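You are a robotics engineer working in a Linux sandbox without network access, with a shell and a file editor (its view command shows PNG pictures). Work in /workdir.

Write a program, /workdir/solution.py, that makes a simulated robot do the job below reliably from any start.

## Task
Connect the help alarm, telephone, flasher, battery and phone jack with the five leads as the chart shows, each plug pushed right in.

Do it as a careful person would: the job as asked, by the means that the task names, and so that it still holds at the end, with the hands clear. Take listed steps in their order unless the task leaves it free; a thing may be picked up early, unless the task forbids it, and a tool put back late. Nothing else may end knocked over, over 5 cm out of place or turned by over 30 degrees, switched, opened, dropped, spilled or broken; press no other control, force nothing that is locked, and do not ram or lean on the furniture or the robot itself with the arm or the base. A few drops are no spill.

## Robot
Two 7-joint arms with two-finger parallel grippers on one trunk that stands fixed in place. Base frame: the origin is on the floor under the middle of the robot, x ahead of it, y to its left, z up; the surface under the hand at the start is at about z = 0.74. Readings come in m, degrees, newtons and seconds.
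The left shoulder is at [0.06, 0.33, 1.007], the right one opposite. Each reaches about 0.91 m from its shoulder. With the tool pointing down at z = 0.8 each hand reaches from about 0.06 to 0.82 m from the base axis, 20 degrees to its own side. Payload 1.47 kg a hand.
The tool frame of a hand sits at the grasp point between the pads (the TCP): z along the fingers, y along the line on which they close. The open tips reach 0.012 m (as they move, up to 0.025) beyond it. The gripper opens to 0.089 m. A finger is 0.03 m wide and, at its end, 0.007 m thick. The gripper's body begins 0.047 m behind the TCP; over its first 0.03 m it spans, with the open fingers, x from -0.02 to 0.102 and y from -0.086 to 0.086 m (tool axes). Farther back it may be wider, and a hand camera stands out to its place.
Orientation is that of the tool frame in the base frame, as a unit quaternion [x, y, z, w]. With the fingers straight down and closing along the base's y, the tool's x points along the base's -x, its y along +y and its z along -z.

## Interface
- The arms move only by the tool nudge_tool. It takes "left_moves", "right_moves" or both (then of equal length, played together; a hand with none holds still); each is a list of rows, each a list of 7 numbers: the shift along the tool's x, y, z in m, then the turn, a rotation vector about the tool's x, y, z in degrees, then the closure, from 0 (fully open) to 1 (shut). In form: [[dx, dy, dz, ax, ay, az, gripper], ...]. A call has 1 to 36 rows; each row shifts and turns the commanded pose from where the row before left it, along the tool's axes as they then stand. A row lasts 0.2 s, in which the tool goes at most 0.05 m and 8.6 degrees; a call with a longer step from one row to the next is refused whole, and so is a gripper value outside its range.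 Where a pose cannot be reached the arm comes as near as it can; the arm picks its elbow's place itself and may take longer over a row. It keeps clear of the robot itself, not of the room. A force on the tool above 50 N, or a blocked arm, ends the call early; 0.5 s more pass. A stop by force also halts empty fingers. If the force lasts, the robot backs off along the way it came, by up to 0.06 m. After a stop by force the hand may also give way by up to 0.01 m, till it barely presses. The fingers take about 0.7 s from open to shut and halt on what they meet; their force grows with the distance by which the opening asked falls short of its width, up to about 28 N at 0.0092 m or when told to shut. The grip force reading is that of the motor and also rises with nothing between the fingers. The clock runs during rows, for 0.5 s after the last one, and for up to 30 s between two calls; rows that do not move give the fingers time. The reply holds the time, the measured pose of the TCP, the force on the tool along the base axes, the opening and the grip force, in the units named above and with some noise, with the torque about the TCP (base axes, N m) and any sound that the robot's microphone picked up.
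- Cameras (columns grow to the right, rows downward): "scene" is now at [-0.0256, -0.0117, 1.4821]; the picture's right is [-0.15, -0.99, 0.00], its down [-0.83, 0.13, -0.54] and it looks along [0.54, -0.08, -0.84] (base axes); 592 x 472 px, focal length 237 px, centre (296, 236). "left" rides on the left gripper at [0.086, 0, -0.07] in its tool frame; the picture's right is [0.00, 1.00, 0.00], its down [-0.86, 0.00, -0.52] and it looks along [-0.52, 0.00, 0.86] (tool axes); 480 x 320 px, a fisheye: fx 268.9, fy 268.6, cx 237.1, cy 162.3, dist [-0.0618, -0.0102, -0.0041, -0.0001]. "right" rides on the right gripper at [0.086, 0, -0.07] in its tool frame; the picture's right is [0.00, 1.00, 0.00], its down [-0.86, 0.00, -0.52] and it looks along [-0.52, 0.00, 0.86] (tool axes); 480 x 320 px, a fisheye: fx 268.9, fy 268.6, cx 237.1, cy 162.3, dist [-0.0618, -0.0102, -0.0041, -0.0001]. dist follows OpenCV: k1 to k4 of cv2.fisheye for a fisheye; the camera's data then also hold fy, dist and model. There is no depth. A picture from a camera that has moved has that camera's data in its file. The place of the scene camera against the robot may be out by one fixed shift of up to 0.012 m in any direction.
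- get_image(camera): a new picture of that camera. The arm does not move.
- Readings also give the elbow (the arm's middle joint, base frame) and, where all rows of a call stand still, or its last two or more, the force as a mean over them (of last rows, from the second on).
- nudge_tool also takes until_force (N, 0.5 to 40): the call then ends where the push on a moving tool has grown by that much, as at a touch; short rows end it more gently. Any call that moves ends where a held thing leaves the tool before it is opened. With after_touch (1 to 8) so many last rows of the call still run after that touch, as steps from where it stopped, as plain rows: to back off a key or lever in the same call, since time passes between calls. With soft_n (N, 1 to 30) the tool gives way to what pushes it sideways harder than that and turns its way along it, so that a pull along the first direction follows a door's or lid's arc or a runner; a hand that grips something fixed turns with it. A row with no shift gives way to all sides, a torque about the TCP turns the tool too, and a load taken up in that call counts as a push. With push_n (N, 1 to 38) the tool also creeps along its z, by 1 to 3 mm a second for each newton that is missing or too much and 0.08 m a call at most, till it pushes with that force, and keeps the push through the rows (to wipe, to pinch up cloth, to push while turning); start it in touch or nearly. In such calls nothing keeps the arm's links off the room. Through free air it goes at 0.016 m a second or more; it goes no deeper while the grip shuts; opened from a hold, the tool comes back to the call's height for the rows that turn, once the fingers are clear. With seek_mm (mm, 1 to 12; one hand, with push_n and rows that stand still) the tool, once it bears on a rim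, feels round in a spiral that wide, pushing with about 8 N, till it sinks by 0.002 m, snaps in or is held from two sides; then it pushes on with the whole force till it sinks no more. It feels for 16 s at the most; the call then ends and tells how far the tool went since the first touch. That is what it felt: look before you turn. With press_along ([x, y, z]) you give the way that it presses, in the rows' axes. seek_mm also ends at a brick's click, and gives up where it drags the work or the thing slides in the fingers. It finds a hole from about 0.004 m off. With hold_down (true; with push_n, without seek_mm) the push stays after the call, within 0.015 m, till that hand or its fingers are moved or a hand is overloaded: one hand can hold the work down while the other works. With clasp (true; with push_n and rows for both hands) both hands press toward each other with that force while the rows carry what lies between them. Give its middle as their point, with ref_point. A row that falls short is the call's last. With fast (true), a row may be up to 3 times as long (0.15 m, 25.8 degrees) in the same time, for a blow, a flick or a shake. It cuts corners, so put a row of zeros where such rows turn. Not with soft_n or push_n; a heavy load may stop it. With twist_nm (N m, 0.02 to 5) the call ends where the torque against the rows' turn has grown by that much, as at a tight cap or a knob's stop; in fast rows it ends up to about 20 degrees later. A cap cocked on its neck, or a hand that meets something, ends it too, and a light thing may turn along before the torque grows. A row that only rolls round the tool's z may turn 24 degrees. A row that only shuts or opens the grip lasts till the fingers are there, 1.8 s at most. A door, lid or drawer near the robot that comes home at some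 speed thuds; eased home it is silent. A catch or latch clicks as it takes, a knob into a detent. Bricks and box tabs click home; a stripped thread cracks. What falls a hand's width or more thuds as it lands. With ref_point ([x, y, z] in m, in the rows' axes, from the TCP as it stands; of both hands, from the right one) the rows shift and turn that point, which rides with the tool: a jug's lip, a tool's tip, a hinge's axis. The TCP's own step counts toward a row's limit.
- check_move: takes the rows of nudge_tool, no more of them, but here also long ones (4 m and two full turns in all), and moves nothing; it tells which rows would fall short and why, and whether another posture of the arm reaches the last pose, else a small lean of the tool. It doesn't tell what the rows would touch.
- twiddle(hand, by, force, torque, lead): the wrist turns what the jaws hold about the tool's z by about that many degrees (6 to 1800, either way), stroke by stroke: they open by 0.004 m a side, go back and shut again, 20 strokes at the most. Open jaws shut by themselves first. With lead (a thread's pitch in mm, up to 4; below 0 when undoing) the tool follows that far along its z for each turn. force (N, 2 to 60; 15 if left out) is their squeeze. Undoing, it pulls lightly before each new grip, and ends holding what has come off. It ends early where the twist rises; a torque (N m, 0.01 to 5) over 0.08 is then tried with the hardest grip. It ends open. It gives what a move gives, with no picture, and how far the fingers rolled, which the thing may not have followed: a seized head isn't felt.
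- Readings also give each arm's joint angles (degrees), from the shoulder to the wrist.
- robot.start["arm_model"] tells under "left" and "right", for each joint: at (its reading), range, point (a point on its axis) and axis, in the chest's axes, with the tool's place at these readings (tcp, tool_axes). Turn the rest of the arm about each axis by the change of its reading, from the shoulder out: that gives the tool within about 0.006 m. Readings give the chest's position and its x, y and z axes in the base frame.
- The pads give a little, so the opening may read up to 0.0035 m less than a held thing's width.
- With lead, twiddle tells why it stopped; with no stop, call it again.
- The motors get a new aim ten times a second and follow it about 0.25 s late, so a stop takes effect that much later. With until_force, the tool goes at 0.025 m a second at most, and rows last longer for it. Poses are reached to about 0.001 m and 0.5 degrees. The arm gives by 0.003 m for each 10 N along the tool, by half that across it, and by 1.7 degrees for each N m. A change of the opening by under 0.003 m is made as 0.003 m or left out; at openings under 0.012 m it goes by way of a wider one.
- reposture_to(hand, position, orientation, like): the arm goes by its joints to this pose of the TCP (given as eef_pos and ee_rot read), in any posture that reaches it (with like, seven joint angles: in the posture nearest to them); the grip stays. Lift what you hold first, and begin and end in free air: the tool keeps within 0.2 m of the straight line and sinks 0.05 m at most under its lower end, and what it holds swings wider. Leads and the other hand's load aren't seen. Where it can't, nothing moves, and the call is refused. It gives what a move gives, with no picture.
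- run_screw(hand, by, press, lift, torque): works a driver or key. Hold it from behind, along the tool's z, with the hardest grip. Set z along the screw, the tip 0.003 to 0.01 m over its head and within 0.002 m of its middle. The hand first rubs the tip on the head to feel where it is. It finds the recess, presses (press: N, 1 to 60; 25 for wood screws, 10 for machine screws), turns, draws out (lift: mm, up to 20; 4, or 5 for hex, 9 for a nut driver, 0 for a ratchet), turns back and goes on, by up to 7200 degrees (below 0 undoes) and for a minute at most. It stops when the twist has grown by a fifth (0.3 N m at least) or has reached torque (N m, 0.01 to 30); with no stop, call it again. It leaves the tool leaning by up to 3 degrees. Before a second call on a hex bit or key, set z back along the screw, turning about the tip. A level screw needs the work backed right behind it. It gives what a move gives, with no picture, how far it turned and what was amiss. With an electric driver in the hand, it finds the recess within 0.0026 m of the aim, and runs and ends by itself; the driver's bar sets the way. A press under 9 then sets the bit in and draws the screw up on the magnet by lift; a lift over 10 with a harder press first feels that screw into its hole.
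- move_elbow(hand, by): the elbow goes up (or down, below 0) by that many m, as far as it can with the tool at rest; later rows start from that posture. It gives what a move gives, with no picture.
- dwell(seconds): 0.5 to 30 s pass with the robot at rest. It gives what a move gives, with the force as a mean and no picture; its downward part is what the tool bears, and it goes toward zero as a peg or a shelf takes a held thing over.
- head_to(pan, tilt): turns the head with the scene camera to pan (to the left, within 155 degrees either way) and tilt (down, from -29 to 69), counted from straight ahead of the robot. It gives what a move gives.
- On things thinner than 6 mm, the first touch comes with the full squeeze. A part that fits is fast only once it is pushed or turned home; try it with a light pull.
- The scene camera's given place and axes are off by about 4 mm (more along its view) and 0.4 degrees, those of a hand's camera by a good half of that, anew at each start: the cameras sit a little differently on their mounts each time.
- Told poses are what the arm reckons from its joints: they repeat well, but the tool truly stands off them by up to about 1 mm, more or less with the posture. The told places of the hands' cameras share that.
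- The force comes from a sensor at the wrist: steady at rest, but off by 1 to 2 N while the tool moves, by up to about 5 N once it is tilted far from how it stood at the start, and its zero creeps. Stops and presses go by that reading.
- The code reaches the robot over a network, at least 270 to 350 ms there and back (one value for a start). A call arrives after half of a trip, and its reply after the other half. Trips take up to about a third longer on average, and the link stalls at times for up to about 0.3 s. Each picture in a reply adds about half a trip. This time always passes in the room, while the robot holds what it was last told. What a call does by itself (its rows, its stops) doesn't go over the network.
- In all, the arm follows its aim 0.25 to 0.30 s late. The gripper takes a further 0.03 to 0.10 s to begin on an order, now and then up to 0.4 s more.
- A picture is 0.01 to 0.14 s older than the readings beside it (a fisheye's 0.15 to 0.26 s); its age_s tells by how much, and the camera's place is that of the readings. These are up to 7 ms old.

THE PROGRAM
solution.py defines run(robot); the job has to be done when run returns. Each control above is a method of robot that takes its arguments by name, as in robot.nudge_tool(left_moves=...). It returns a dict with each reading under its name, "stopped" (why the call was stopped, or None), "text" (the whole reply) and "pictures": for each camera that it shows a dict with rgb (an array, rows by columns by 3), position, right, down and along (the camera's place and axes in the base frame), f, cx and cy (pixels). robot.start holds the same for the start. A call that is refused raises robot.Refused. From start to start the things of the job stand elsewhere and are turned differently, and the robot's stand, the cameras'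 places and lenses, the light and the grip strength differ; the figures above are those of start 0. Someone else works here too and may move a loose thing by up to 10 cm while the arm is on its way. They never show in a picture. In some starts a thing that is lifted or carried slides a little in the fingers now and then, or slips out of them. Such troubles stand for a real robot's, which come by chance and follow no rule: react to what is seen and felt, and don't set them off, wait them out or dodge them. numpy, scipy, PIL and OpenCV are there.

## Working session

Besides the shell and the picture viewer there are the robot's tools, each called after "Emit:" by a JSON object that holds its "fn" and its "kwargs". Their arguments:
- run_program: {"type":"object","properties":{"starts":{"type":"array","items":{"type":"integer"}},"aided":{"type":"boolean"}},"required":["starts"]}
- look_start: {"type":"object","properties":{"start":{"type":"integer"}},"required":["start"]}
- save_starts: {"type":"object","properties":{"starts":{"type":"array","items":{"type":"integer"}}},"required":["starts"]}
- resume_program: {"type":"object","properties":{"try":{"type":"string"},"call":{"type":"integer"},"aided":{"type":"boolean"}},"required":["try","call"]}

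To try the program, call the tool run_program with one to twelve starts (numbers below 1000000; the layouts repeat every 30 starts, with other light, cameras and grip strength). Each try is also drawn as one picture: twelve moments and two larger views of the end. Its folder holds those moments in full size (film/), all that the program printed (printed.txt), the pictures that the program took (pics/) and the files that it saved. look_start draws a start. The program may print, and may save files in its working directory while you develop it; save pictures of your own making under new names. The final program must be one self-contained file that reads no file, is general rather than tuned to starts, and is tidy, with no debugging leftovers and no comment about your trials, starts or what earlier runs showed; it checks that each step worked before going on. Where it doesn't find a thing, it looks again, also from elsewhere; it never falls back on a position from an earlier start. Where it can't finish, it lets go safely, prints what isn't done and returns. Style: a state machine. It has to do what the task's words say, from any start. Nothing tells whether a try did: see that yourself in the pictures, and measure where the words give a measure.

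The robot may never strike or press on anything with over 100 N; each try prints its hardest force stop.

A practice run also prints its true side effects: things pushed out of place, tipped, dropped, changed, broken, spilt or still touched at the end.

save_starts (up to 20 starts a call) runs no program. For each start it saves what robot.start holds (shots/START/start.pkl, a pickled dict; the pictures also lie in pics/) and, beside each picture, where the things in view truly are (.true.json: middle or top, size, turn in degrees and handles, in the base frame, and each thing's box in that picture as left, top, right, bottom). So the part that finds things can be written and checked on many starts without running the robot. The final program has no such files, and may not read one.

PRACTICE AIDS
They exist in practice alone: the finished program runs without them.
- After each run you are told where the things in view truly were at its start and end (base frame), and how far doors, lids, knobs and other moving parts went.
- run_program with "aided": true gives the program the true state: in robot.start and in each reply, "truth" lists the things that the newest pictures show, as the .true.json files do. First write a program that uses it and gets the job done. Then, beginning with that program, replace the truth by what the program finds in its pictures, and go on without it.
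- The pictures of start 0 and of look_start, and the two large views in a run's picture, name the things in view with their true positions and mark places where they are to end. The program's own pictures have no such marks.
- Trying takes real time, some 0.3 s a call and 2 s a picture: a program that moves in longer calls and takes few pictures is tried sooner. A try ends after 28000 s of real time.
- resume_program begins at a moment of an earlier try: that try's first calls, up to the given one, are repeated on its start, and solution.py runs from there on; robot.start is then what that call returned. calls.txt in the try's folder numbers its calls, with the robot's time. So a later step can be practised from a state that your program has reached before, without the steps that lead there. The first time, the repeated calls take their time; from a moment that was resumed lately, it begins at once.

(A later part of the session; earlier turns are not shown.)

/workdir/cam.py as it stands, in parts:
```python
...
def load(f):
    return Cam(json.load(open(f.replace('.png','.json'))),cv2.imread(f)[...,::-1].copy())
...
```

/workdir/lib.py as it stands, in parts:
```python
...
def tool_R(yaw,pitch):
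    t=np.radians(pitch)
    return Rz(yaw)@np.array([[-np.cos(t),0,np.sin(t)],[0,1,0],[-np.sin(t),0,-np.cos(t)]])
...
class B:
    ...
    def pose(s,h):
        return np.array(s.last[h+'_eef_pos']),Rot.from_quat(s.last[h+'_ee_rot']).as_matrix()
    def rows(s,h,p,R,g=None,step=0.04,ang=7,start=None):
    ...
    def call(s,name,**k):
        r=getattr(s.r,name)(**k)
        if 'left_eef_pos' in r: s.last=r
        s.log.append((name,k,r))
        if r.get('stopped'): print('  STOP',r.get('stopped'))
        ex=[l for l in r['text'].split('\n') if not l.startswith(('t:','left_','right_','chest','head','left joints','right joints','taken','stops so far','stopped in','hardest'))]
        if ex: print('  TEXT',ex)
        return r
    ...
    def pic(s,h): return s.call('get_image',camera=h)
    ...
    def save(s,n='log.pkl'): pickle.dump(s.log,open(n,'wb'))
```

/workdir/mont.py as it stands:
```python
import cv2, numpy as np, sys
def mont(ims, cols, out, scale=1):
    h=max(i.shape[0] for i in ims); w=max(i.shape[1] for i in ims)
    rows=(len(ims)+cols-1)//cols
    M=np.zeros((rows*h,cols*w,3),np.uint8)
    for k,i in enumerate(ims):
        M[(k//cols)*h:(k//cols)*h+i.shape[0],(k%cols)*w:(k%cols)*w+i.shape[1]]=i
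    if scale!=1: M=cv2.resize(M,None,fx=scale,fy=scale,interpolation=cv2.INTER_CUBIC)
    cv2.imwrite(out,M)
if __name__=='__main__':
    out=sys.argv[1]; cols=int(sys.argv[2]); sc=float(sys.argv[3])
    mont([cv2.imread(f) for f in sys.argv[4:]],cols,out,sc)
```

```bash
cd /workdir; D=$(ls -d runs/* | tail -1); grep -v " cmd " $D/printed.txt | sed 's/^ *//' | cut -c1-70 | head -36
```

```text
red plug [0.508, 0.024, 0.746] -76.0 90
red plug [0.562, -0.11, 0.776] -83.0 90
d -1.6 -0.3 0.6  F -0.0 0.1 -0.1  e -0.1 0.2 -0.1
d -0.3 0.3 0.5  F -0.0 0.2 -0.1  e -0.4 -0.4 -0.0
d 0.1 -1.4 0.0  F -0.3 -0.3 0.0  e 0.3 1.3 0.5
d 1.3 -0.9 0.0  F -0.9 -1.1 0.3  e 0.1 0.8 0.5
d 1.7 -0.8 0.0  F -2.6 -2.5 0.9  e 0.7 0.7 0.5
d 2.0 -1.0 0.2  F -3.1 -2.6 1.1  e 1.4 0.5 0.5
d 2.5 -0.8 0.0  F -4.2 -2.5 1.7  e 1.9 -0.0 0.5
d 3.0 -1.0 0.0  F -5.6 -1.4 2.2  e 2.4 -0.3 0.1
d 3.3 -1.0 0.2  F -7.1 -1.4 4.0  e 3.1 -0.4 -0.7
d 3.6 -1.1 0.3  F -9.5 -1.5 5.4  e 3.8 -0.6 -1.3
d 3.7 -1.1 0.1  F -10.7 -1.7 6.9  e 4.7 -0.8 -1.9
d 5.2 -0.9 -0.1  F -12.2 -1.8 8.7  e 4.1 -1.3 -2.4
d 5.5 -0.8 -0.5  F -13.2 -1.7 9.3  e 4.8 -1.6 -2.6
d 5.6 -0.8 -0.8  F -15.3 -1.8 10.5  e 5.7 -1.9 -3.0
d 6.0 -0.9 -1.5  F -17.5 -2.0 12.4  e 6.3 -2.0 -3.2
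d 6.3 -0.9 -3.3  F -16.7 -1.6 11.0  e 7.0 -2.3 -2.5
d 7.2 -0.9 -5.2  F -17.9 -1.6 10.4  e 7.1 -2.6 -1.8
d 7.5 -1.0 -6.1  F -18.1 -1.7 10.4  e 7.8 -2.7 -2.4
d 8.1 -1.1 -7.6  F -19.2 -0.8 10.9  e 8.3 -2.8 -2.4
d 10.1 -1.1 -10.1  F -18.3 -1.4 10.7  e 7.2 -3.0 -1.4
d 10.4 -0.9 -11.0  F -19.0 -1.0 11.6  e 7.9 -3.4 -2.0
d 11.0 -1.4 -12.2  F -19.5 -1.1 12.1  e 8.4 -3.1 -2.3
d 11.8 -1.2 -13.8  F -20.4 -0.9 12.0  e 8.5 -3.4 -2.2
d 14.5 -1.5 -17.1  F -16.2 -0.2 8.2  e 6.8 -3.2 -0.4
d 15.5 -1.5 -18.4  F -14.6 -0.1 6.7  e 6.8 -3.2 -0.6
d 19.1 -3.2 -21.4  F -10.5 -0.4 4.2  e 4.2 -1.6 0.9
red plug [0.508, 0.024, 0.747] -76.0 90
red plug [0.577, -0.111, 0.761] -78.0 132
help alarm unit [0.646, -0.021, 0.785] -81.0 0
red plug [0.508, 0.024, 0.747] -76.0 90
red plug [0.57, -0.109, 0.748] -85.0 100
blue plug [0.436, 0.215, 0.746] -87.0 90
blue plug [0.536, 0.175, 0.776] -78.0 90
d -1.6 0.0 0.2  F -0.0 -0.2 0.5  e 0.2 -0.2 0.5
```

```bash
cd /workdir; cat > kin.py <<'E'
import numpy as np
from scipy.spatial.transform import Rotation as Rot
def rod(a,t):
    K=np.array([[0,-a[2],a[1]],[a[2],0,-a[0]],[-a[1],a[0],0]]); return np.eye(3)+np.sin(t)*K+(1-np.cos(t))*K@K
class Kin:
    def __init__(s,start,h):
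        m=start['arm_model'][h]; c=np.array(start['chest position'])
        s.at=np.radians(m['at']); s.lim=np.radians(m['range']); s.pt=np.array(m['point'])+c; s.ax=np.array(m['axis']); s.ax/=np.linalg.norm(s.ax,axis=1)[:,None]
        s.tcp=np.array(m['tcp'])+c; s.R0=np.array(m['tool_axes']).T
    def fk(s,q):
        R=np.eye(3); t=np.zeros(3); P=[];A=[]
        for i in range(7):
            P.append(R@s.pt[i]+t); A.append(R@s.ax[i])
            Ri=rod(s.ax[i],q[i]-s.at[i]); t=t+R@(s.pt[i]-Ri@s.pt[i]); R=R@Ri
        p=R@s.tcp+t; P=np.array(P); A=np.array(A)
        return p,R@s.R0,np.vstack([np.cross(A,p-P).T,A.T]),P
    def track(s,q,p,R,n=20,W=np.ones(7)):
        p0,R0,_,_=s.fk(q); rv=Rot.from_matrix(R@R0.T).as_rotvec()
        for i in list(range(1,n+1))+[n,n]:
            pc,Rc,J,_=s.fk(q)
            e=np.r_[p0+(p-p0)*i/n-pc,Rot.from_matrix(Rot.from_rotvec(rv*i/n).as_matrix()@R0@Rc.T).as_rotvec()]
            q=q+W*(J.T@np.linalg.solve((J*W)@J.T+1e-6*np.eye(6),e))
        return q
E
python3 - <<'E'
import pickle,numpy as np
from kin import *
np.set_printoptions(suppress=True,precision=1,linewidth=200)
st=pickle.load(open('shots/0/start.pkl','rb'))
K={h:Kin(st,h) for h in ('left','right')}
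for h in K:
    p,R,J,P=K[h].fk(np.zeros(7)); print(h,(P*1e3),p*1e3,J[3:].T.tolist() if 0 else '')
for run in ('004','006','008'):
  L=pickle.load(open(f'runs/{run}_start0/log.pkl','rb'))
  last=st
  for name,k,r in L:
    if 'left_eef_pos' not in r: continue
    for h in K:
        q0=np.radians(last[h+'_joint angles']); q1=np.radians(r[h+'_joint angles'])
        if np.abs(q1-q0).max()>0.15:
            p,R,J,P=K[h].fk(q1)
            qp=K[h].track(q0,p,R)
            print(h,np.degrees(q1),'err',1e3*(p-r[h+'_eef_pos']),'minnorm diff',np.degrees(q1-qp),'elb',1e3*P[3])
    last=r
E
```

```text
left [[  60.   330.  1007.1]
 [  60.   330.  1007.1]
 [  60.   330.  1300.1]
 [ 112.5  330.  1300.1]
 [  35.   330.  1642.5]
 [  35.   330.  1642.5]
 [ -41.   330.  1739.5]] [ -41.   330.  1889.3] 
right [[  60.  -330.  1007.1]
 [  60.  -330.  1007.1]
 [  60.  -330.  1300.1]
 [ 112.5 -330.  1300.2]
 [  35.1 -330.  1642.7]
 [  35.1 -330.  1642.7]
 [ -41.  -330.  1739.6]] [ -41.1 -329.9 1889.4] 
left [  28.3   -6.    -1.6  139.   -15.9   36.3 -129.7] err [ 0.4 -0.4  0.3] minnorm diff [-0.3  0.   0.3  0.   0.  -0.  -0. ] elb [  79.7  321.  1304. ]
left [  23.8   14.7   -4.7  133.8  -19.6   19.8 -130.8] err [-0.2  0.1  0. ] minnorm diff [-0.5 -0.   0.5 -0.  -0.3  0.   0.2] elb [ 176.1  283.5 1277.2]
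left [   4.     9.1   -4.   143.3  -10.1   13.1 -158.6] err [ 0.4 -0.5  0.4] minnorm diff [-1.5 -0.   1.3 -0.  -0.8  0.   0.6] elb [ 158.1  326.8 1288.1]
left [  34.7   23.9   -0.2  118.8  -21.9   27.5 -120. ] err [-0.6 -0.1 -0.1] minnorm diff [ 0.8 -0.  -0.8  0.   0.6 -0.1 -0.4] elb [ 197.2  235.2 1253.7]
left [  27.6   12.6    1.7  140.4  -18.6   20.  -126. ] err [ 0.2 -0.4  0.6] minnorm diff [-0.9  0.   0.9 -0.  -0.5  0.1  0.4] elb [ 161.3  275.3 1281.6]
left [  17.6    5.2   -1.   152.3  -16.3   14.  -139.6] err [0.2 0.1 0.1] minnorm diff [-0.9  0.   0.8 -0.  -0.3  0.   0.2] elb [ 135.4  307.  1294.1]
left [  17.7  -33.5  -11.4  152.4   -9.9   50.5 -166.6] err [0.3 0.3 0.5] minnorm diff [ 2.8 -0.3 -2.6 -0.1 -2.   0.2  1.6] elb [ -50.   376.  1279.8]
right [  65.5    5.6  -38.1  128.2   -1.5   33.  -162.9] err [-0.3  0.4  0. ] minnorm diff [-1.9 -0.1  1.9 -0.  -0.4  0.   0.3] elb [ 118.4 -280.  1294.7]
right [  53.8   24.7  -25.3  122.9   11.1   21.4 -165. ] err [0.2 0.  0.3] minnorm diff [-4.1 -0.9  3.9  0.2 -4.6 -0.4  3.3] elb [ 175.9 -209.6 1253.5]
right [  19.3   18.3   -5.5  129.9   -1.    17.  -171. ] err [0.1 0.2 0.1] minnorm diff [-18.9  -1.7  17.6   0.4 -17.2  -0.8  12.7] elb [ 195.3 -287.9 1268.9]
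right [ -38.5   25.3   35.4  125.6  -26.8   21.4 -175.5] err [-0.2  0.  -0.4] minnorm diff [-35.9   5.   34.   -1.  -35.7   2.3  26. ] elb [ 207.2 -408.2 1253.8]
right [ -28.8   18.4   28.1  135.2  -31.9   20.9 -137.6] err [ 0.5 -0.3  0.6] minnorm diff [-3.7  0.6  3.5 -0.3 -2.8  0.6  2. ] elb [ 191.5 -374.  1270.6]
right [  -7.7   31.    36.5  120.1  -40.3   30.1 -140.4] err [0.  0.6 0.4] minnorm diff [-0.2  0.1  0.2 -0.  -0.2  0.1  0.1] elb [ 249.6 -324.1 1236.6]
left [  27.5    2.9   -4.   144.   -14.    25.9 -129.2] err [ 0.1  0.  -0. ] minnorm diff [-0.4 -0.   0.4 -0.  -0.   0.   0. ] elb [ 121.3  302.2 1297.1]
left [  27.4   11.3   -4.9  144.4  -17.9   17.1 -125.5] err [0.4 0.4 0.3] minnorm diff [-0.4 -0.   0.4 -0.  -0.2  0.   0.2] elb [ 158.6  283.9 1284.1]
left [   9.5    4.4   -9.2  148.2   -1.9   17.6 -171.1] err [-0.4  0.4 -0.2] minnorm diff [-1.1 -0.   1.1 -0.  -0.3  0.   0.2] elb [ 134.5  326.  1295.2]
left [  23.3    4.5    7.7  141.4  -16.    27.2 -126.9] err [0.6 0.7 0.5] minnorm diff [-0.4  0.   0.4 -0.  -0.1  0.   0.1] elb [ 126.   293.9 1295.1]
left [  19.7   11.9    1.4  136.5  -14.7   23.9 -134. ] err [-0.3  0.1 -0.1] minnorm diff [ 3.1 -0.  -3.   0.1  1.4 -0.2 -1. ] elb [ 164.8  291.1 1283. ]
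left [  17.8  -21.6    4.7  143.1   -5.8   50.5 -139.4] err [ 0.1 -0.3  0. ] minnorm diff [-0. -0.  0.  0.  0. -0. -0.] elb [   2.3  344.  1298.8]
right [  49.8   18.8  -20.8  124.1    9.3   28.7 -175. ] err [ 0.4 -0.1  0.6] minnorm diff [-12.8  -2.4  12.9   0.4  -9.5  -1.2   6.8] elb [ 165.2 -234.4 1268.7]
right [  28.1   16.1  -11.3  132.     2.9   22.4 -171.2] err [-0.5 -0.  -0.1] minnorm diff [-4.6 -0.3  4.4  0.  -3.1 -0.1  2.3] elb [ 180.1 -277.5 1274.4]
left [  27.4  -21.7   -4.5  143.5   -9.9   50.6 -136. ] err [-0.   0.2 -0.1] minnorm diff [ 0.1 -0.  -0.1 -0.  -0.1  0.   0. ] elb [   8.9  361.1 1298.7]
right [  47.2   19.9  -18.7  121.1    9.4   33.4 -175.5] err [-0.2  0.7  0.5] minnorm diff [-14.9  -2.8  15.4   0.5 -10.6  -1.5   7.4] elb [ 171.9 -233.9 1265.7]
right [  35.4  -22.6  -12.3  144.1  -13.3   50.1 -138.5] err [-0.6  0.3 -0.4] minnorm diff [ 1.6 -0.1 -1.5 -0.  -0.8  0.1  0.6] elb [  13.2 -376.9 1297.4]
left [  31.5    5.5   -0.8  139.6   -8.6   29.9 -133.8] err [0.6 0.3 0.3] minnorm diff [-0.1 -0.   0.1 -0.  -0.   0.   0. ] elb [ 128.9  288.6 1293.7]
left [  31.4   13.4   -1.2  140.4  -11.    21.2 -131.4] err [-0.3  0.6 -0.2] minnorm diff [-0.4 -0.   0.4 -0.  -0.2  0.   0.2] elb [ 162.1  268.9 1279.9]
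```

```bash
cd /workdir; cat > k2.py <<'E'
import pickle,numpy as np
from kin import *
from lib import tool_R
np.set_printoptions(suppress=True,precision=0,linewidth=200)
st=pickle.load(open('shots/0/start.pkl','rb'))
K=Kin(st,'left')
def family(p,R):
    q=K.track(np.radians([20,10,0,135,-10,30,-150]),np.array(p),R,40)
    out=[]
    for sg in (1,-1):
        qq=q.copy(); prev=None
        for i in range(120):
            _,_,J,P=K.fk(qq); n=np.linalg.svd(J)[2][-1]
            if prev is None: n*=sg
            elif n@prev<0: n=-n
            prev=n; qq=K.track(qq+n*0.04,np.array(p),R,1)
            _,_,J,P=K.fk(qq); w=P[4]-P[0]; w/=np.linalg.norm(w); e=P[3]-P[0]; e-=w*(e@w); u=np.array([0,0,1.])-w*w[2]; u/=np.linalg.norm(u); l=np.cross(u,w)
            out.append((np.degrees(np.arctan2(e@l,e@u)),np.degrees(qq),P[3]*1e3))
    return out,np.linalg.norm(K.fk(q)[0]-p)
for p,yaw in [((0.36,0.35,0.768),0),((0.45,0.35,0.768),0),((0.55,0.35,0.768),0),((0.65,0.35,0.768),0),((0.75,0.35,0.797),0),((0.80,0.35,0.797),0)]:
    F,e=family(p,tool_R(yaw,7)); print(p,yaw,'err %.4f'%e)
    for s in (-40,-20,0,20,40):
        f=min(F,key=lambda f:abs(f[0]-s)); print('   %.0f'%f[0],f[1],f[2])
E
python3 k2.py
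```

```text
(0.36, 0.35, 0.768) 0 err 0.0000
   -40 [ -76.  -40.   87.  162.   76.   40. -236.] [  64.  135. 1232.]
   -20 [ -69.  -20.   79.  165.   58.   22. -225.] [  75.  226. 1285.]
   -0 [  -4.   -7.    0.  169.    2.   11. -186.] [  74.  331. 1304.]
   20 [  61.  -20.  -79.  165.  -57.   21. -145.] [  60.  436. 1285.]
   40 [  67.  -40.  -87.  162.  -75.   39. -133.] [  37.  523. 1233.]
(0.45, 0.35, 0.768) 0 err 0.0000
   -40 [  82.   41.  -78.  145.   71.   42. -233.] [ 140.  138. 1220.]
   -20 [  71.   21.  -67.  148.   51.   25. -220.] [ 146.  226. 1272.]
   0 [  -4.    6.    1.  152.    1.   15. -184.] [ 145.  335. 1292.]
   20 [ -78.   22.   67.  148.  -50.   24. -147.] [ 134.  444. 1272.]
   40 [ -88.   42.   78.  145.  -71.   41. -134.] [ 118.  530. 1219.]
(0.55, 0.35, 0.768) 0 err 0.0000
   -39 [  61.   45.  -65.  125.   64.   44. -225.] [ 208.  158. 1200.]
   -20 [  44.   29.  -44.  128.   42.   30. -212.] [ 211.  237. 1246.]
   0 [  -2.   20.    0.  131.    1.   22. -183.] [ 210.  336. 1264.]
   20 [ -49.   29.   45.  128.  -42.   30. -153.] [ 202.  439. 1245.]
   40 [ -67.   45.   65.  125.  -64.   44. -139.] [ 193.  517. 1197.]
(0.65, 0.35, 0.768) 0 err 0.0000
   -39 [  44.   51.  -54.  103.   56.   49. -216.] [ 269.  189. 1165.]
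   -20 [  27.   40.  -32.  105.   34.   38. -204.] [ 270.  253. 1204.]
   -1 [  -1.   34.   -1.  107.    2.   32. -183.] [ 268.  334. 1220.]
   20 [ -31.   40.   32.  105.  -33.   37. -161.] [ 264.  421. 1204.]
   41 [ -49.   52.   55.  102.  -57.   49. -148.] [ 258.  489. 1163.]
(0.75, 0.35, 0.797) 0 err 0.0000
   -40 [  27.   60.  -47.   72.   47.   60. -204.] [ 320.  241. 1121.]
   -20 [  15.   52.  -25.   73.   25.   52. -194.] [ 318.  284. 1148.]
   -1 [  -1.   49.   -1.   74.    2.   49. -183.] [ 317.  335. 1158.]
   20 [ -18.   52.   25.   73.  -25.   52. -169.] [ 315.  391. 1148.]
   40 [ -30.   60.   47.   72.  -47.   60. -160.] [ 314.  435. 1121.]
(0.8, 0.35, 0.797) 0 err 0.0000
   -40 [  15.   71.  -43.   44.   44.   69. -195.] [ 350.  291. 1064.]
   -20 [   8.   67.  -22.   46.   23.   64. -189.] [ 348.  311. 1079.]
   -1 [  -1.   65.   -1.   46.    1.   62. -182.] [ 347.  337. 1084.]
   19 [ -11.   67.   21.   46.  -21.   63. -174.] [ 347.  364. 1079.]
   40 [ -18.   71.   42.   44.  -43.   68. -168.] [ 347.  384. 1065.]
```

```bash
cd /workdir; cat lib.py kin.py > solution.py; cat >> solution.py <<'E'
def run(robot):
    b=B(robot)
    K={h:Kin(robot.start,h) for h in ('left','right')}
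    def both(T):
        R={h:b.rows(h,np.array(p),Rm) for h,(p,Rm) in T.items()}
        n=max(len(r) for r in R.values())+2
        b.call('nudge_tool',**{h+'_moves':r+[[0]*7]*(n-len(r)) for h,r in R.items()})
        for h in T: b.cmd[h]=b.pose(h)
    t0=time.time()
    A={'left':([0.50,0.19,1.0],tool_R(8,20)),'right':([0.50,-0.19,1.0],tool_R(-8,20))}
    for h in ('right','left'):
        p,R=A[h]; s=1 if h=='left' else -1
        q=K[h].track(np.radians([20,-15,0,135,0,45,-150]),np.array(p),R)
        if abs(b.last[h+'_joint angles'][6]-np.degrees(q[6]))>90 or h=='right':
            r=b.call('reposture_to',hand=h,position=p,orientation=list(Rot.from_matrix(R).as_quat()),like=list(np.degrees(q)))
            print(h,np.degrees(q),r[h+'_joint angles'],r[h+'_eef_pos'],r['t']); b.cmd[h]=b.pose(h)
    both(A)
    b.pic('left'); b.pic('right'); b.pic('scene')
    both({'left':([0.46,0.19,0.97],tool_R(8,0)),'right':([0.46,-0.19,0.97],tool_R(-8,0))})
    b.pic('left'); b.pic('right')
    both({'left':([0.50,0.25,0.92],tool_R(12,15)),'right':([0.50,-0.10,0.92],tool_R(-8,15))})
    b.pic('left'); b.pic('right')
    b.log.insert(0,('start',{},robot.start))
    b.save(); print('real',time.time()-t0)
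E
```

```text
(no output)
```

Emit:
{"fn": "run_program", "kwargs": {"starts": [31,32,33,34,35,36,41,49,56,57,58,51], "aided": true}}

```text
start 31: the program ran to its end; ended at 12 s after 11 calls; force stops 0; side effects: none; picture: runs/009_start31/film.png
truly, at the start (base frame, m): grey lead middle [0.355, 0.109, 0.743]; grey plug middle [0.462, 0.187, 0.746], turned -76.0 degrees; grey plug middle [0.486, 0.09, 0.746], turned -76.0 degrees; blue lead middle [0.255, 0.284, 0.742]; blue plug middle [0.37, 0.348, 0.746], turned -83.0 degrees; blue plug middle [0.382, 0.249, 0.746], turned -83.0 degrees; yellow lead middle [0.377, -0.396, 0.743]; yellow plug middle [0.468, -0.3, 0.746], turned -66.0 degrees; yellow plug middle [0.509, -0.391, 0.746], turned -66.0 degrees; red lead middle [0.371, -0.042, 0.743]; red plug middle [0.47, 0.043, 0.746], turned -72.0 degrees; red plug middle [0.501, -0.052, 0.746], turned -72.0 degrees; black lead middle [0.39, -0.217, 0.743]; black plug middle [0.502, -0.15, 0.746], turned -82.0 degrees; black plug middle [0.517, -0.249, 0.746], turned -82.0 degrees; backup power pack middle [0.663, -0.16, 0.784], turned -78.0 degrees
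truly, at the end (base frame, m): grey lead middle [0.355, 0.109, 0.743]; grey plug middle [0.462, 0.187, 0.746], turned -76.0 degrees; grey plug middle [0.486, 0.09, 0.746], turned -76.0 degrees; blue lead middle [0.255, 0.284, 0.742]; blue plug middle [0.37, 0.348, 0.746], turned -83.0 degrees; blue plug middle [0.382, 0.249, 0.746], turned -83.0 degrees; yellow lead middle [0.377, -0.396, 0.743]; yellow plug middle [0.468, -0.3, 0.746], turned -66.0 degrees; yellow plug middle [0.509, -0.391, 0.746], turned -66.0 degrees; red lead middle [0.371, -0.042, 0.743]; red plug middle [0.47, 0.043, 0.746], turned -72.0 degrees; red plug middle [0.501, -0.052, 0.746], turned -72.0 degrees; black lead middle [0.39, -0.217, 0.743]; black plug middle [0.502, -0.15, 0.746], turned -82.0 degrees; black plug middle [0.517, -0.249, 0.746], turned -82.0 degrees; big button telephone middle [0.597, 0.238, 0.795], turned -77.0 degrees
right [  17.2726  -14.7343    3.6674  132.7599  -12.2118   44.9691 -143.6637] [18.3, -14.8, 2.7, 132.8, -12.7, 45.0, -143.4] [0.4999, -0.1898, 0.9998] 1.9
real 12.812697410583496

start 32: the program ran to its end; ended at 12 s after 11 calls; force stops 0; side effects: none; picture: runs/009_start32/film.png
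truly, at the start (base frame, m): grey lead middle [0.311, 0.195, 0.744]; grey plug middle [0.402, 0.286, 0.746], turned -65.0 degrees; grey plug middle [0.446, 0.197, 0.746], turned -68.0 degrees; blue lead middle [0.255, 0.454, 0.743]; blue plug middle [0.387, 0.459, 0.746], turned -110.0 degrees; blue plug middle [0.352, 0.365, 0.746], turned -110.0 degrees; yellow lead middle [0.266, -0.247, 0.742]; yellow plug middle [0.362, -0.155, 0.746], turned -68.0 degrees; yellow plug middle [0.399, -0.247, 0.746], turned -68.0 degrees; red lead middle [0.298, 0.124, 0.743]; red plug middle [0.43, 0.128, 0.747], turned -108.0 degrees; red plug middle [0.393, 0.035, 0.746], turned -111.0 degrees; black lead middle [0.301, -0.06, 0.743]; black plug middle [0.422, -0.01, 0.746], turned -90.0 degrees; black plug middle [0.422, -0.11, 0.746], turned -90.0 degrees; backup power pack middle [0.614, -0.049, 0.784], turned -80.0 degrees
truly, at the end (base frame, m): grey lead middle [0.311, 0.195, 0.744]; grey plug middle [0.402, 0.286, 0.746], turned -65.0 degrees; grey plug middle [0.446, 0.197, 0.746], turned -68.0 degrees; blue lead middle [0.255, 0.454, 0.743]; blue plug middle [0.387, 0.459, 0.746], turned -110.0 degrees; blue plug middle [0.352, 0.365, 0.746], turned -110.0 degrees; yellow lead middle [0.266, -0.247, 0.742]; yellow plug middle [0.362, -0.155, 0.746], turned -68.0 degrees; yellow plug middle [0.399, -0.247, 0.746], turned -68.0 degrees; red lead middle [0.298, 0.124, 0.743]; red plug middle [0.43, 0.128, 0.747], turned -108.0 degrees; red plug middle [0.393, 0.035, 0.746], turned -111.0 degrees; black lead middle [0.301, -0.06, 0.743]; black plug middle [0.422, -0.01, 0.746], turned -90.0 degrees; black plug middle [0.422, -0.11, 0.746], turned -90.0 degrees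; big button telephone middle [0.553, 0.357, 0.795], turned -83.0 degrees
right [  17.2914  -14.7456    3.6981  132.7595  -12.2162   44.9839 -143.6252] [20.0, -14.8, 1.1, 132.8, -13.4, 45.1, -142.7] [0.4999, -0.1903, 0.9998] 1.7
real 12.451472282409668

start 33: the program ran to its end; ended at 11 s after 11 calls; force stops 0; side effects: none; picture: runs/009_start33/film.png
truly, at the start (base frame, m): grey lead middle [0.486, 0.185, 0.743]; grey plug middle [0.615, 0.213, 0.746], turned -100.0 degrees; grey plug middle [0.598, 0.114, 0.746], turned -100.0 degrees; blue lead middle [0.54, 0.335, 0.743]; blue plug middle [0.671, 0.358, 0.746], turned -102.0 degrees; blue plug middle [0.65, 0.261, 0.746], turned -102.0 degrees; yellow lead middle [0.309, -0.196, 0.74]; yellow plug middle [0.441, -0.204, 0.746], turned -115.0 degrees; yellow plug middle [0.399, -0.293, 0.746], turned -115.0 degrees; red lead middle [0.492, 0.043, 0.743]; red plug middle [0.62, 0.068, 0.746], turned -102.0 degrees; red plug middle [0.6, -0.03, 0.746], turned -101.0 degrees; black lead middle [0.391, -0.037, 0.743]; black plug middle [0.522, -0.043, 0.746], turned -109.0 degrees; black plug middle [0.479, -0.132, 0.746], turned -116.0 degrees; big button telephone middle [0.797, 0.213, 0.795], turned -106.0 degrees
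truly, at the end (base frame, m): grey lead middle [0.486, 0.185, 0.743]; grey plug middle [0.615, 0.213, 0.746], turned -100.0 degrees; grey plug middle [0.598, 0.114, 0.746], turned -100.0 degrees; blue lead middle [0.54, 0.335, 0.743]; blue plug middle [0.671, 0.358, 0.746], turned -102.0 degrees; blue plug middle [0.65, 0.261, 0.746], turned -102.0 degrees; yellow lead middle [0.309, -0.196, 0.74]; yellow plug middle [0.441, -0.204, 0.746], turned -115.0 degrees; yellow plug middle [0.399, -0.293, 0.746], turned -115.0 degrees; red lead middle [0.492, 0.043, 0.743]; red plug middle [0.62, 0.068, 0.746], turned -102.0 degrees; red plug middle [0.6, -0.03, 0.746], turned -101.0 degrees; black lead middle [0.391, -0.037, 0.743]; black plug middle [0.522, -0.043, 0.746], turned -109.0 degrees; black plug middle [0.479, -0.132, 0.746], turned -116.0 degrees; backup power pack middle [0.717, -0.185, 0.784], turned -99.0 degrees
right [  17.2753  -14.7281    3.6818  132.7768  -12.2312   44.9341 -143.634 ] [18.3, -14.8, 2.7, 132.9, -12.4, 44.9, -143.7] [0.4999, -0.19, 0.9995] 1.8
real 12.070334672927856

start 34: the program ran to its end; ended at 12 s after 11 calls; force stops 0; side effects: none; picture: runs/009_start34/film.png
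truly, at the start (base frame, m): grey lead middle [0.41, 0.15, 0.743]; grey plug middle [0.543, 0.199, 0.746], turned -86.0 degrees; grey plug middle [0.521, 0.103, 0.746], turned -86.0 degrees; blue lead middle [0.446, 0.37, 0.743]; blue plug middle [0.578, 0.372, 0.746], turned -111.0 degrees; blue plug middle [0.542, 0.279, 0.746], turned -112.0 degrees; yellow lead middle [0.367, -0.174, 0.743]; yellow plug middle [0.495, -0.165, 0.746], turned -108.0 degrees; yellow plug middle [0.472, -0.261, 0.746], turned -112.0 degrees; red lead middle [0.416, 0.018, 0.743]; red plug middle [0.541, 0.043, 0.746], turned -100.0 degrees; red plug middle [0.528, -0.054, 0.746], turned -101.0 degrees; black lead middle [0.337, -0.061, 0.741]; black plug middle [0.461, 0.011, 0.746], turned -77.0 degrees; black plug middle [0.449, -0.094, 0.747], turned -77.0 degrees; backup power pack middle [0.713, -0.196, 0.784], turned -95.0 degrees
truly, at the end (base frame, m): grey lead middle [0.41, 0.15, 0.743]; grey plug middle [0.543, 0.199, 0.746], turned -86.0 degrees; grey plug middle [0.521, 0.103, 0.746], turned -86.0 degrees; blue lead middle [0.446, 0.37, 0.743]; blue plug middle [0.578, 0.372, 0.746], turned -111.0 degrees; blue plug middle [0.542, 0.279, 0.746], turned -112.0 degrees; yellow lead middle [0.367, -0.174, 0.743]; yellow plug middle [0.495, -0.165, 0.746], turned -108.0 degrees; yellow plug middle [0.472, -0.261, 0.746], turned -112.0 degrees; red lead middle [0.416, 0.018, 0.743]; red plug middle [0.541, 0.043, 0.746], turned -100.0 degrees; red plug middle [0.528, -0.054, 0.746], turned -101.0 degrees; black lead middle [0.337, -0.061, 0.741]; black plug middle [0.461, 0.011, 0.746], turned -77.0 degrees; black plug middle [0.449, -0.094, 0.747], turned -77.0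 degrees; backup power pack middle [0.713, -0.196, 0.784], turned -95.0 degrees
right [  17.274   -14.7342    3.684   132.7973  -12.2282   44.9301 -143.6256] [18.4, -14.6, 2.6, 132.7, -12.2, 45.1, -143.8] [0.5, -0.1899, 0.9993] 1.9
real 13.797219514846802

start 35: the program ran to its end; ended at 13 s after 11 calls; force stops 0; side effects: none; picture: runs/009_start35/film.png
truly, at the start (base frame, m): grey lead middle [0.417, 0.115, 0.743]; grey plug middle [0.526, 0.19, 0.746], turned -78.0 degrees; grey plug middle [0.547, 0.092, 0.746], turned -78.0 degrees; blue lead middle [0.37, 0.34, 0.743]; blue plug middle [0.495, 0.385, 0.746], turned -92.0 degrees; blue plug middle [0.491, 0.285, 0.746], turned -92.0 degrees; yellow lead middle [0.41, -0.338, 0.742]; yellow plug middle [0.516, -0.257, 0.746], turned -75.0 degrees; yellow plug middle [0.542, -0.353, 0.746], turned -75.0 degrees; red lead middle [0.438, -0.022, 0.743]; red plug middle [0.551, 0.044, 0.746], turned -82.0 degrees; red plug middle [0.565, -0.055, 0.746], turned -82.0 degrees; black lead middle [0.451, -0.146, 0.743]; black plug middle [0.575, -0.105, 0.746], turned -94.0 degrees; black plug middle [0.568, -0.204, 0.746], turned -94.0 degrees; big button telephone middle [0.695, 0.252, 0.795], turned -89.0 degrees
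truly, at the end (base frame, m): grey lead middle [0.417, 0.115, 0.743]; grey plug middle [0.526, 0.19, 0.746], turned -78.0 degrees; grey plug middle [0.547, 0.092, 0.746], turned -78.0 degrees; blue lead middle [0.37, 0.34, 0.743]; blue plug middle [0.495, 0.385, 0.746], turned -92.0 degrees; blue plug middle [0.491, 0.285, 0.746], turned -92.0 degrees; yellow lead middle [0.41, -0.338, 0.742]; yellow plug middle [0.516, -0.257, 0.746], turned -75.0 degrees; yellow plug middle [0.542, -0.353, 0.746], turned -75.0 degrees; red lead middle [0.438, -0.022, 0.743]; red plug middle [0.551, 0.044, 0.746], turned -82.0 degrees; red plug middle [0.565, -0.055, 0.746], turned -82.0 degrees; black lead middle [0.451, -0.146, 0.743]; black plug middle [0.575, -0.105, 0.746], turned -94.0 degrees; black plug middle [0.568, -0.204, 0.746], turned -94.0 degrees; big button telephone middle [0.695, 0.252, 0.795], turned -89.0 degrees
right [  17.2734  -14.7906    3.6797  132.8185  -12.2191   44.9654 -143.6626] [17.9, -14.8, 3.0, 133.0, -12.3, 44.8, -143.9] [0.4997, -0.19, 0.9993] 2.4
real 14.835456132888794

start 36: the program ran to its end; ended at 12 s after 11 calls; force stops 0; side effects: none; picture: runs/009_start36/film.png
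truly, at the start (base frame, m): grey lead middle [0.317, 0.118, 0.743]; grey plug middle [0.449, 0.131, 0.746], turned -107.0 degrees; grey plug middle [0.42, 0.034, 0.747], turned -105.0 degrees; blue lead middle [0.341, 0.241, 0.743]; blue plug middle [0.467, 0.279, 0.746], turned -95.0 degrees; blue plug middle [0.458, 0.18, 0.746], turned -95.0 degrees; yellow lead middle [0.306, -0.353, 0.743]; yellow plug middle [0.401, -0.26, 0.746], turned -67.0 degrees; yellow plug middle [0.439, -0.352, 0.746], turned -67.0 degrees; red lead middle [0.39, 0.015, 0.743]; red plug middle [0.506, 0.075, 0.746], turned -85.0 degrees; red plug middle [0.515, -0.024, 0.746], turned -85.0 degrees; black lead middle [0.366, -0.19, 0.743]; black plug middle [0.464, -0.104, 0.746], turned -71.0 degrees; black plug middle [0.496, -0.198, 0.746], turned -71.0 degrees; backup power pack middle [0.661, -0.151, 0.784], turned -88.0 degrees
truly, at the end (base frame, m): grey lead middle [0.317, 0.118, 0.743]; grey plug middle [0.449, 0.131, 0.746], turned -107.0 degrees; grey plug middle [0.42, 0.034, 0.747], turned -105.0 degrees; blue lead middle [0.341, 0.241, 0.743]; blue plug middle [0.467, 0.279, 0.746], turned -95.0 degrees; blue plug middle [0.458, 0.18, 0.746], turned -95.0 degrees; yellow lead middle [0.306, -0.353, 0.743]; yellow plug middle [0.401, -0.26, 0.746], turned -67.0 degrees; yellow plug middle [0.439, -0.352, 0.746], turned -67.0 degrees; red lead middle [0.39, 0.015, 0.743]; red plug middle [0.506, 0.075, 0.746], turned -85.0 degrees; red plug middle [0.515, -0.024, 0.746], turned -85.0 degrees; black lead middle [0.366, -0.19, 0.743]; black plug middle [0.464, -0.104, 0.746], turned -71.0 degrees; black plug middle [0.496, -0.198, 0.746], turned -71.0 degrees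; big button telephone middle [0.665, 0.256, 0.795], turned -84.0 degrees
right [  17.2778  -14.7502    3.6838  132.801   -12.2205   44.9391 -143.6337] [18.6, -14.6, 2.3, 132.5, -12.3, 45.4, -143.5] [0.5002, -0.1904, 1.0002] 1.6
real 11.695833206176758

start 41: the program ran to its end; ended at 12 s after 11 calls; force stops 0; side effects: none; picture: runs/009_start41/film.png
truly, at the start (base frame, m): grey lead middle [0.375, 0.027, 0.743]; grey plug middle [0.449, 0.137, 0.746], turned -56.0 degrees; grey plug middle [0.504, 0.053, 0.746], turned -55.0 degrees; blue lead middle [0.351, 0.205, 0.743]; blue plug middle [0.431, 0.311, 0.746], turned -59.0 degrees; blue plug middle [0.482, 0.225, 0.746], turned -59.0 degrees; yellow lead middle [0.249, -0.324, 0.737]; yellow plug middle [0.342, -0.231, 0.746], turned -68.0 degrees; yellow plug middle [0.38, -0.323, 0.746], turned -69.0 degrees; red lead middle [0.323, -0.102, 0.743]; red plug middle [0.432, -0.021, 0.747], turned -73.0 degrees; red plug middle [0.448, -0.125, 0.746], turned -80.0 degrees; black lead middle [0.355, -0.325, 0.743]; black plug middle [0.416, -0.209, 0.746], turned -50.0 degrees; black plug middle [0.48, -0.286, 0.746], turned -50.0 degrees; backup power pack middle [0.645, -0.255, 0.784], turned -88.0 degrees
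truly, at the end (base frame, m): grey lead middle [0.375, 0.027, 0.743]; grey plug middle [0.449, 0.137, 0.746], turned -56.0 degrees; grey plug middle [0.504, 0.053, 0.746], turned -55.0 degrees; blue lead middle [0.351, 0.205, 0.743]; blue plug middle [0.431, 0.311, 0.746], turned -59.0 degrees; blue plug middle [0.482, 0.225, 0.746], turned -59.0 degrees; yellow lead middle [0.249, -0.324, 0.737]; yellow plug middle [0.342, -0.231, 0.746], turned -68.0 degrees; yellow plug middle [0.38, -0.323, 0.746], turned -69.0 degrees; red lead middle [0.323, -0.102, 0.743]; red plug middle [0.432, -0.021, 0.747], turned -73.0 degrees; red plug middle [0.448, -0.125, 0.746], turned -80.0 degrees; black lead middle [0.355, -0.325, 0.743]; black plug middle [0.416, -0.209, 0.746], turned -50.0 degrees; black plug middle [0.48, -0.286, 0.746], turned -50.0 degrees; help alarm unit middle [0.624, -0.055, 0.785], turned -87.0 degrees
right [  17.2821  -14.7037    3.6918  132.7713  -12.238    44.9202 -143.6082] [18.3, -14.8, 2.7, 133.0, -12.5, 44.7, -143.5] [0.5, -0.1899, 0.9997] 2.3
real 12.639453172683716

start 49: the program ran to its end; ended at 17 s after 12 calls; force stops 0; side effects: none; picture: runs/009_start49/film.png
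truly, at the start (base frame, m): grey lead middle [0.534, 0.237, 0.743]; grey plug middle [0.665, 0.223, 0.746], turned -119.0 degrees; grey plug middle [0.617, 0.135, 0.746], turned -119.0 degrees; blue lead middle [0.557, 0.382, 0.743]; blue plug middle [0.682, 0.425, 0.746], turned -94.0 degrees; blue plug middle [0.676, 0.325, 0.746], turned -94.0 degrees; yellow lead middle [0.372, -0.097, 0.741]; yellow plug middle [0.501, -0.123, 0.746], turned -123.0 degrees; yellow plug middle [0.448, -0.206, 0.746], turned -123.0 degrees; red lead middle [0.499, 0.087, 0.743]; red plug middle [0.629, 0.078, 0.746], turned -116.0 degrees; red plug middle [0.585, -0.011, 0.746], turned -116.0 degrees; black lead middle [0.461, -0.109, 0.743]; black plug middle [0.591, -0.124, 0.746], turned -119.0 degrees; black plug middle [0.542, -0.211, 0.746], turned -119.0 degrees; backup power pack middle [0.712, -0.18, 0.784], turned -101.0 degrees
truly, at the end (base frame, m): grey lead middle [0.534, 0.237, 0.743]; grey plug middle [0.665, 0.223, 0.746], turned -119.0 degrees; grey plug middle [0.617, 0.135, 0.746], turned -119.0 degrees; blue lead middle [0.557, 0.382, 0.743]; blue plug middle [0.682, 0.425, 0.746], turned -94.0 degrees; blue plug middle [0.676, 0.325, 0.746], turned -94.0 degrees; yellow lead middle [0.372, -0.097, 0.741]; yellow plug middle [0.501, -0.123, 0.746], turned -123.0 degrees; yellow plug middle [0.448, -0.206, 0.746], turned -123.0 degrees; red lead middle [0.499, 0.087, 0.743]; red plug middle [0.629, 0.078, 0.746], turned -116.0 degrees; red plug middle [0.585, -0.011, 0.746], turned -116.0 degrees; black lead middle [0.461, -0.109, 0.743]; black plug middle [0.591, -0.124, 0.746], turned -119.0 degrees; black plug middle [0.542, -0.211, 0.746],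 turned -119.0 degrees; backup power pack middle [0.712, -0.18, 0.784], turned -101.0 degrees
right [  17.2722  -14.7959    3.6835  132.8191  -12.218    44.9683 -143.6375] [17.7, -14.6, 3.3, 132.6, -12.2, 45.2, -143.7] [0.5002, -0.1898, 0.9996] 1.9
left [  17.2721  -14.8038    3.6797  132.8128  -12.2148   44.9739 -143.6551] [18.1, -14.7, 2.9, 132.8, -12.5, 45.0, -143.7] [0.5002, 0.19, 1.0003] 8.4
real 18.33344864845276

start 56: the program ran to its end; ended at 11 s after 11 calls; force stops 0; side effects: none; picture: runs/009_start56/film.png
truly, at the start (base frame, m): grey lead middle [0.261, -0.023, 0.742]; grey plug middle [0.383, 0.026, 0.746], turned -90.0 degrees; grey plug middle [0.383, -0.074, 0.746], turned -90.0 degrees; blue lead middle [0.385, 0.097, 0.743]; blue plug middle [0.509, 0.142, 0.746], turned -92.0 degrees; blue plug middle [0.505, 0.042, 0.746], turned -92.0 degrees; yellow lead middle [0.312, -0.361, 0.744]; yellow plug middle [0.443, -0.372, 0.746], turned -114.0 degrees; yellow plug middle [0.4, -0.462, 0.746], turned -119.0 degrees; red lead middle [0.322, -0.117, 0.743]; red plug middle [0.418, -0.033, 0.746], turned -68.0 degrees; red plug middle [0.454, -0.125, 0.746], turned -68.0 degrees; black lead middle [0.254, -0.274, 0.743]; black plug middle [0.344, -0.179, 0.746], turned -65.0 degrees; black plug middle [0.384, -0.27, 0.747], turned -70.0 degrees; backup power pack middle [0.608, -0.285, 0.784], turned -92.0 degrees
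truly, at the end (base frame, m): grey lead middle [0.261, -0.023, 0.742]; grey plug middle [0.383, 0.026, 0.746], turned -90.0 degrees; grey plug middle [0.383, -0.074, 0.746], turned -90.0 degrees; blue lead middle [0.385, 0.097, 0.743]; blue plug middle [0.509, 0.142, 0.746], turned -92.0 degrees; blue plug middle [0.505, 0.042, 0.746], turned -92.0 degrees; yellow lead middle [0.312, -0.361, 0.744]; yellow plug middle [0.443, -0.372, 0.746], turned -114.0 degrees; yellow plug middle [0.4, -0.462, 0.746], turned -119.0 degrees; red lead middle [0.322, -0.117, 0.743]; red plug middle [0.418, -0.033, 0.746], turned -68.0 degrees; red plug middle [0.454, -0.125, 0.746], turned -68.0 degrees; black lead middle [0.254, -0.274, 0.743]; black plug middle [0.344, -0.179, 0.746], turned -65.0 degrees; black plug middle [0.384, -0.27, 0.747], turned -70.0 degrees; help alarm unit middle [0.637, -0.083, 0.785], turned -93.0 degrees
right [  17.2829  -14.7712    3.6872  132.779   -12.2135   44.9739 -143.6427] [17.7, -14.7, 3.3, 132.7, -12.3, 45.3, -143.4] [0.4998, -0.1901, 1.0002] 1.9
real 12.823653221130371

start 57: the program ran to its end; ended at 18 s after 12 calls; force stops 0; side effects: none; picture: runs/009_start57/film.png
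truly, at the start (base frame, m): grey lead middle [0.375, 0.29, 0.744]; grey plug middle [0.468, 0.374, 0.746], turned -68.0 degrees; grey plug middle [0.514, 0.286, 0.746], turned -75.0 degrees; blue lead middle [0.262, 0.515, 0.743]; blue plug middle [0.394, 0.512, 0.746], turned -113.0 degrees; blue plug middle [0.355, 0.42, 0.746], turned -113.0 degrees; yellow lead middle [0.349, -0.138, 0.741]; yellow plug middle [0.419, -0.026, 0.746], turned -54.0 degrees; yellow plug middle [0.477, -0.106, 0.746], turned -54.0 degrees; red lead middle [0.365, 0.212, 0.743]; red plug middle [0.442, 0.316, 0.746], turned -59.0 degrees; red plug middle [0.495, 0.231, 0.747], turned -59.0 degrees; black lead middle [0.393, 0.156, 0.744]; black plug middle [0.524, 0.167, 0.746], turned -107.0 degrees; black plug middle [0.492, 0.073, 0.746], turned -107.0 degrees; big button telephone middle [0.589, 0.44, 0.795], turned -77.0 degrees
truly, at the end (base frame, m): grey lead middle [0.375, 0.29, 0.744]; grey plug middle [0.468, 0.374, 0.746], turned -68.0 degrees; grey plug middle [0.514, 0.286, 0.746], turned -75.0 degrees; blue lead middle [0.262, 0.515, 0.743]; blue plug middle [0.394, 0.512, 0.746], turned -113.0 degrees; blue plug middle [0.355, 0.42, 0.746], turned -113.0 degrees; yellow lead middle [0.349, -0.138, 0.741]; yellow plug middle [0.419, -0.026, 0.746], turned -54.0 degrees; yellow plug middle [0.477, -0.106, 0.746], turned -54.0 degrees; red lead middle [0.365, 0.212, 0.743]; red plug middle [0.442, 0.316, 0.746], turned -59.0 degrees; red plug middle [0.495, 0.231, 0.747], turned -59.0 degrees; black lead middle [0.393, 0.156, 0.744]; black plug middle [0.524, 0.167, 0.746], turned -107.0 degrees; black plug middle [0.492, 0.073, 0.746], turned -107.0 degrees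; help alarm unit middle [0.652, 0.233, 0.785], turned -72.0 degrees
right [  17.2826  -14.7424    3.6944  132.775   -12.2247   44.9675 -143.6175] [17.6, -14.9, 3.3, 133.0, -12.3, 44.8, -143.7] [0.4998, -0.1905, 1.0002] 2.1
left [  17.2672  -14.7692    3.6644  132.7948  -12.2135   44.96   -143.6694] [16.3, -14.7, 4.6, 132.6, -11.9, 45.2, -143.7] [0.5002, 0.19, 1.0001] 9.1
real 17.5199077129364

start 58: the program ran to its end; ended at 11 s after 11 calls; force stops 0; side effects: none; picture: runs/009_start58/film.png
truly, at the start (base frame, m): grey lead middle [0.452, 0.128, 0.743]; grey plug middle [0.567, 0.196, 0.746], turned -81.0 degrees; grey plug middle [0.579, 0.095, 0.747], turned -76.0 degrees; blue lead middle [0.436, 0.25, 0.743]; blue plug middle [0.527, 0.345, 0.746], turned -65.0 degrees; blue plug middle [0.57, 0.255, 0.746], turned -66.0 degrees; yellow lead middle [0.603, -0.281, 0.743]; yellow plug middle [0.735, -0.267, 0.746], turned -106.0 degrees; yellow plug middle [0.708, -0.363, 0.746], turned -106.0 degrees; red lead middle [0.504, 0.025, 0.743]; red plug middle [0.628, 0.071, 0.746], turned -93.0 degrees; red plug middle [0.622, -0.031, 0.746], turned -94.0 degrees; black lead middle [0.508, -0.041, 0.744]; black plug middle [0.626, 0.015, 0.746], turned -87.0 degrees; black plug middle [0.632, -0.085, 0.746], turned -87.0 degrees; big button telephone middle [0.72, 0.274, 0.795], turned -78.0 degrees
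truly, at the end (base frame, m): grey lead middle [0.452, 0.128, 0.743]; grey plug middle [0.567, 0.196, 0.746], turned -81.0 degrees; grey plug middle [0.579, 0.095, 0.747], turned -76.0 degrees; blue lead middle [0.436, 0.25, 0.743]; blue plug middle [0.527, 0.345, 0.746], turned -65.0 degrees; blue plug middle [0.57, 0.255, 0.746], turned -66.0 degrees; yellow lead middle [0.603, -0.281, 0.743]; yellow plug middle [0.735, -0.267, 0.746], turned -106.0 degrees; yellow plug middle [0.708, -0.363, 0.746], turned -106.0 degrees; red lead middle [0.504, 0.025, 0.743]; red plug middle [0.628, 0.071, 0.746], turned -93.0 degrees; red plug middle [0.622, -0.031, 0.746], turned -94.0 degrees; black lead middle [0.508, -0.041, 0.744]; black plug middle [0.626, 0.015, 0.746], turned -87.0 degrees; black plug middle [0.632, -0.085, 0.746], turned -87.0 degrees; big button telephone middle [0.72, 0.274, 0.795], turned -78.0 degrees
right [  17.2878  -14.7798    3.714   132.7789  -12.224    45.0007 -143.6022] [18.1, -14.6, 2.9, 132.6, -12.5, 45.2, -143.5] [0.5, -0.19, 0.9998] 1.9
real 11.748923301696777

start 51: the program ran to its end; ended at 11 s after 11 calls; force stops 0; side effects: none; picture: runs/009_start51/film.png
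truly, at the start (base frame, m): grey lead middle [0.533, 0.181, 0.743]; grey plug middle [0.66, 0.22, 0.746], turned -95.0 degrees; grey plug middle [0.651, 0.12, 0.746], turned -95.0 degrees; blue lead middle [0.543, 0.37, 0.743]; blue plug middle [0.675, 0.366, 0.746], turned -114.0 degrees; blue plug middle [0.634, 0.275, 0.746], turned -114.0 degrees; yellow lead middle [0.375, -0.207, 0.743]; yellow plug middle [0.495, -0.264, 0.746], turned -137.0 degrees; yellow plug middle [0.421, -0.332, 0.746], turned -137.0 degrees; red lead middle [0.478, -0.012, 0.743]; red plug middle [0.576, 0.074, 0.746], turned -71.0 degrees; red plug middle [0.609, -0.02, 0.746], turned -71.0 degrees; black lead middle [0.482, -0.172, 0.743]; black plug middle [0.598, -0.174, 0.746], turned -100.0 degrees; black plug middle [0.58, -0.272, 0.746], turned -100.0 degrees
truly, at the end (base frame, m): grey lead middle [0.533, 0.181, 0.743]; grey plug middle [0.66, 0.22, 0.746], turned -95.0 degrees; grey plug middle [0.651, 0.12, 0.746], turned -95.0 degrees; blue lead middle [0.543, 0.37, 0.743]; blue plug middle [0.675, 0.366, 0.746], turned -114.0 degrees; blue plug middle [0.634, 0.275, 0.746], turned -114.0 degrees; yellow lead middle [0.375, -0.207, 0.743]; yellow plug middle [0.495, -0.264, 0.746], turned -137.0 degrees; yellow plug middle [0.421, -0.332, 0.746], turned -137.0 degrees; red lead middle [0.478, -0.012, 0.743]; red plug middle [0.576, 0.074, 0.746], turned -71.0 degrees; red plug middle [0.609, -0.02, 0.746], turned -71.0 degrees; black lead middle [0.482, -0.172, 0.743]; black plug middle [0.598, -0.174, 0.746], turned -100.0 degrees; black plug middle [0.58, -0.272, 0.746], turned -100.0 degrees; backup power pack middle [0.724, -0.205, 0.784], turned -98.0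 degrees
right [  17.2724  -14.775     3.6837  132.8309  -12.2223   44.9411 -143.6364] [18.4, -14.6, 2.5, 132.6, -12.1, 45.3, -143.9] [0.4998, -0.1902, 0.9995] 1.8
real 12.458115100860596
```

```bash
cd /workdir; ls runs; cat runs/*start57/printed.txt; cat runs/*start57/calls.txt
```

```text
003_start0
004_start0
005_start0
006_start0
007_start0
008_start0
009_start31
009_start32
009_start33
009_start34
009_start35
009_start36
009_start41
009_start49
009_start51
009_start56
009_start57
009_start58
right [  17.2826  -14.7424    3.6944  132.775   -12.2247   44.9675 -143.6175] [17.6, -14.9, 3.3, 133.0, -12.3, 44.8, -143.7] [0.4998, -0.1905, 1.0002] 2.1
left [  17.2672  -14.7692    3.6644  132.7948  -12.2135   44.96   -143.6694] [16.3, -14.7, 4.6, 132.6, -11.9, 45.2, -143.7] [0.5002, 0.19, 1.0001] 9.1
real 17.5199077129364
1 2.1 s reposture_to
2 9.1 s reposture_to
3 10.7 s nudge_tool
4 11.0 s get_image
5 11.5 s get_image
6 12.0 s get_image
7 14.1 s nudge_tool
8 14.4 s get_image
9 14.9 s get_image
10 17.0 s nudge_tool
11 17.3 s get_image
12 17.8 s get_image
```

```bash
cd /workdir
python3 - <<'E'
import cv2,glob
from mont import mont
ims=[]
for s in (31,49,57,58):
    fs=sorted(glob.glob(f'runs/009_start{s}/pics/0*[tf].png'))[2:]
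    ims+=[cv2.imread(f) for f in fs[:4]]
mont(ims,4,'v/a.png')
E
```

```text
(no output)
```

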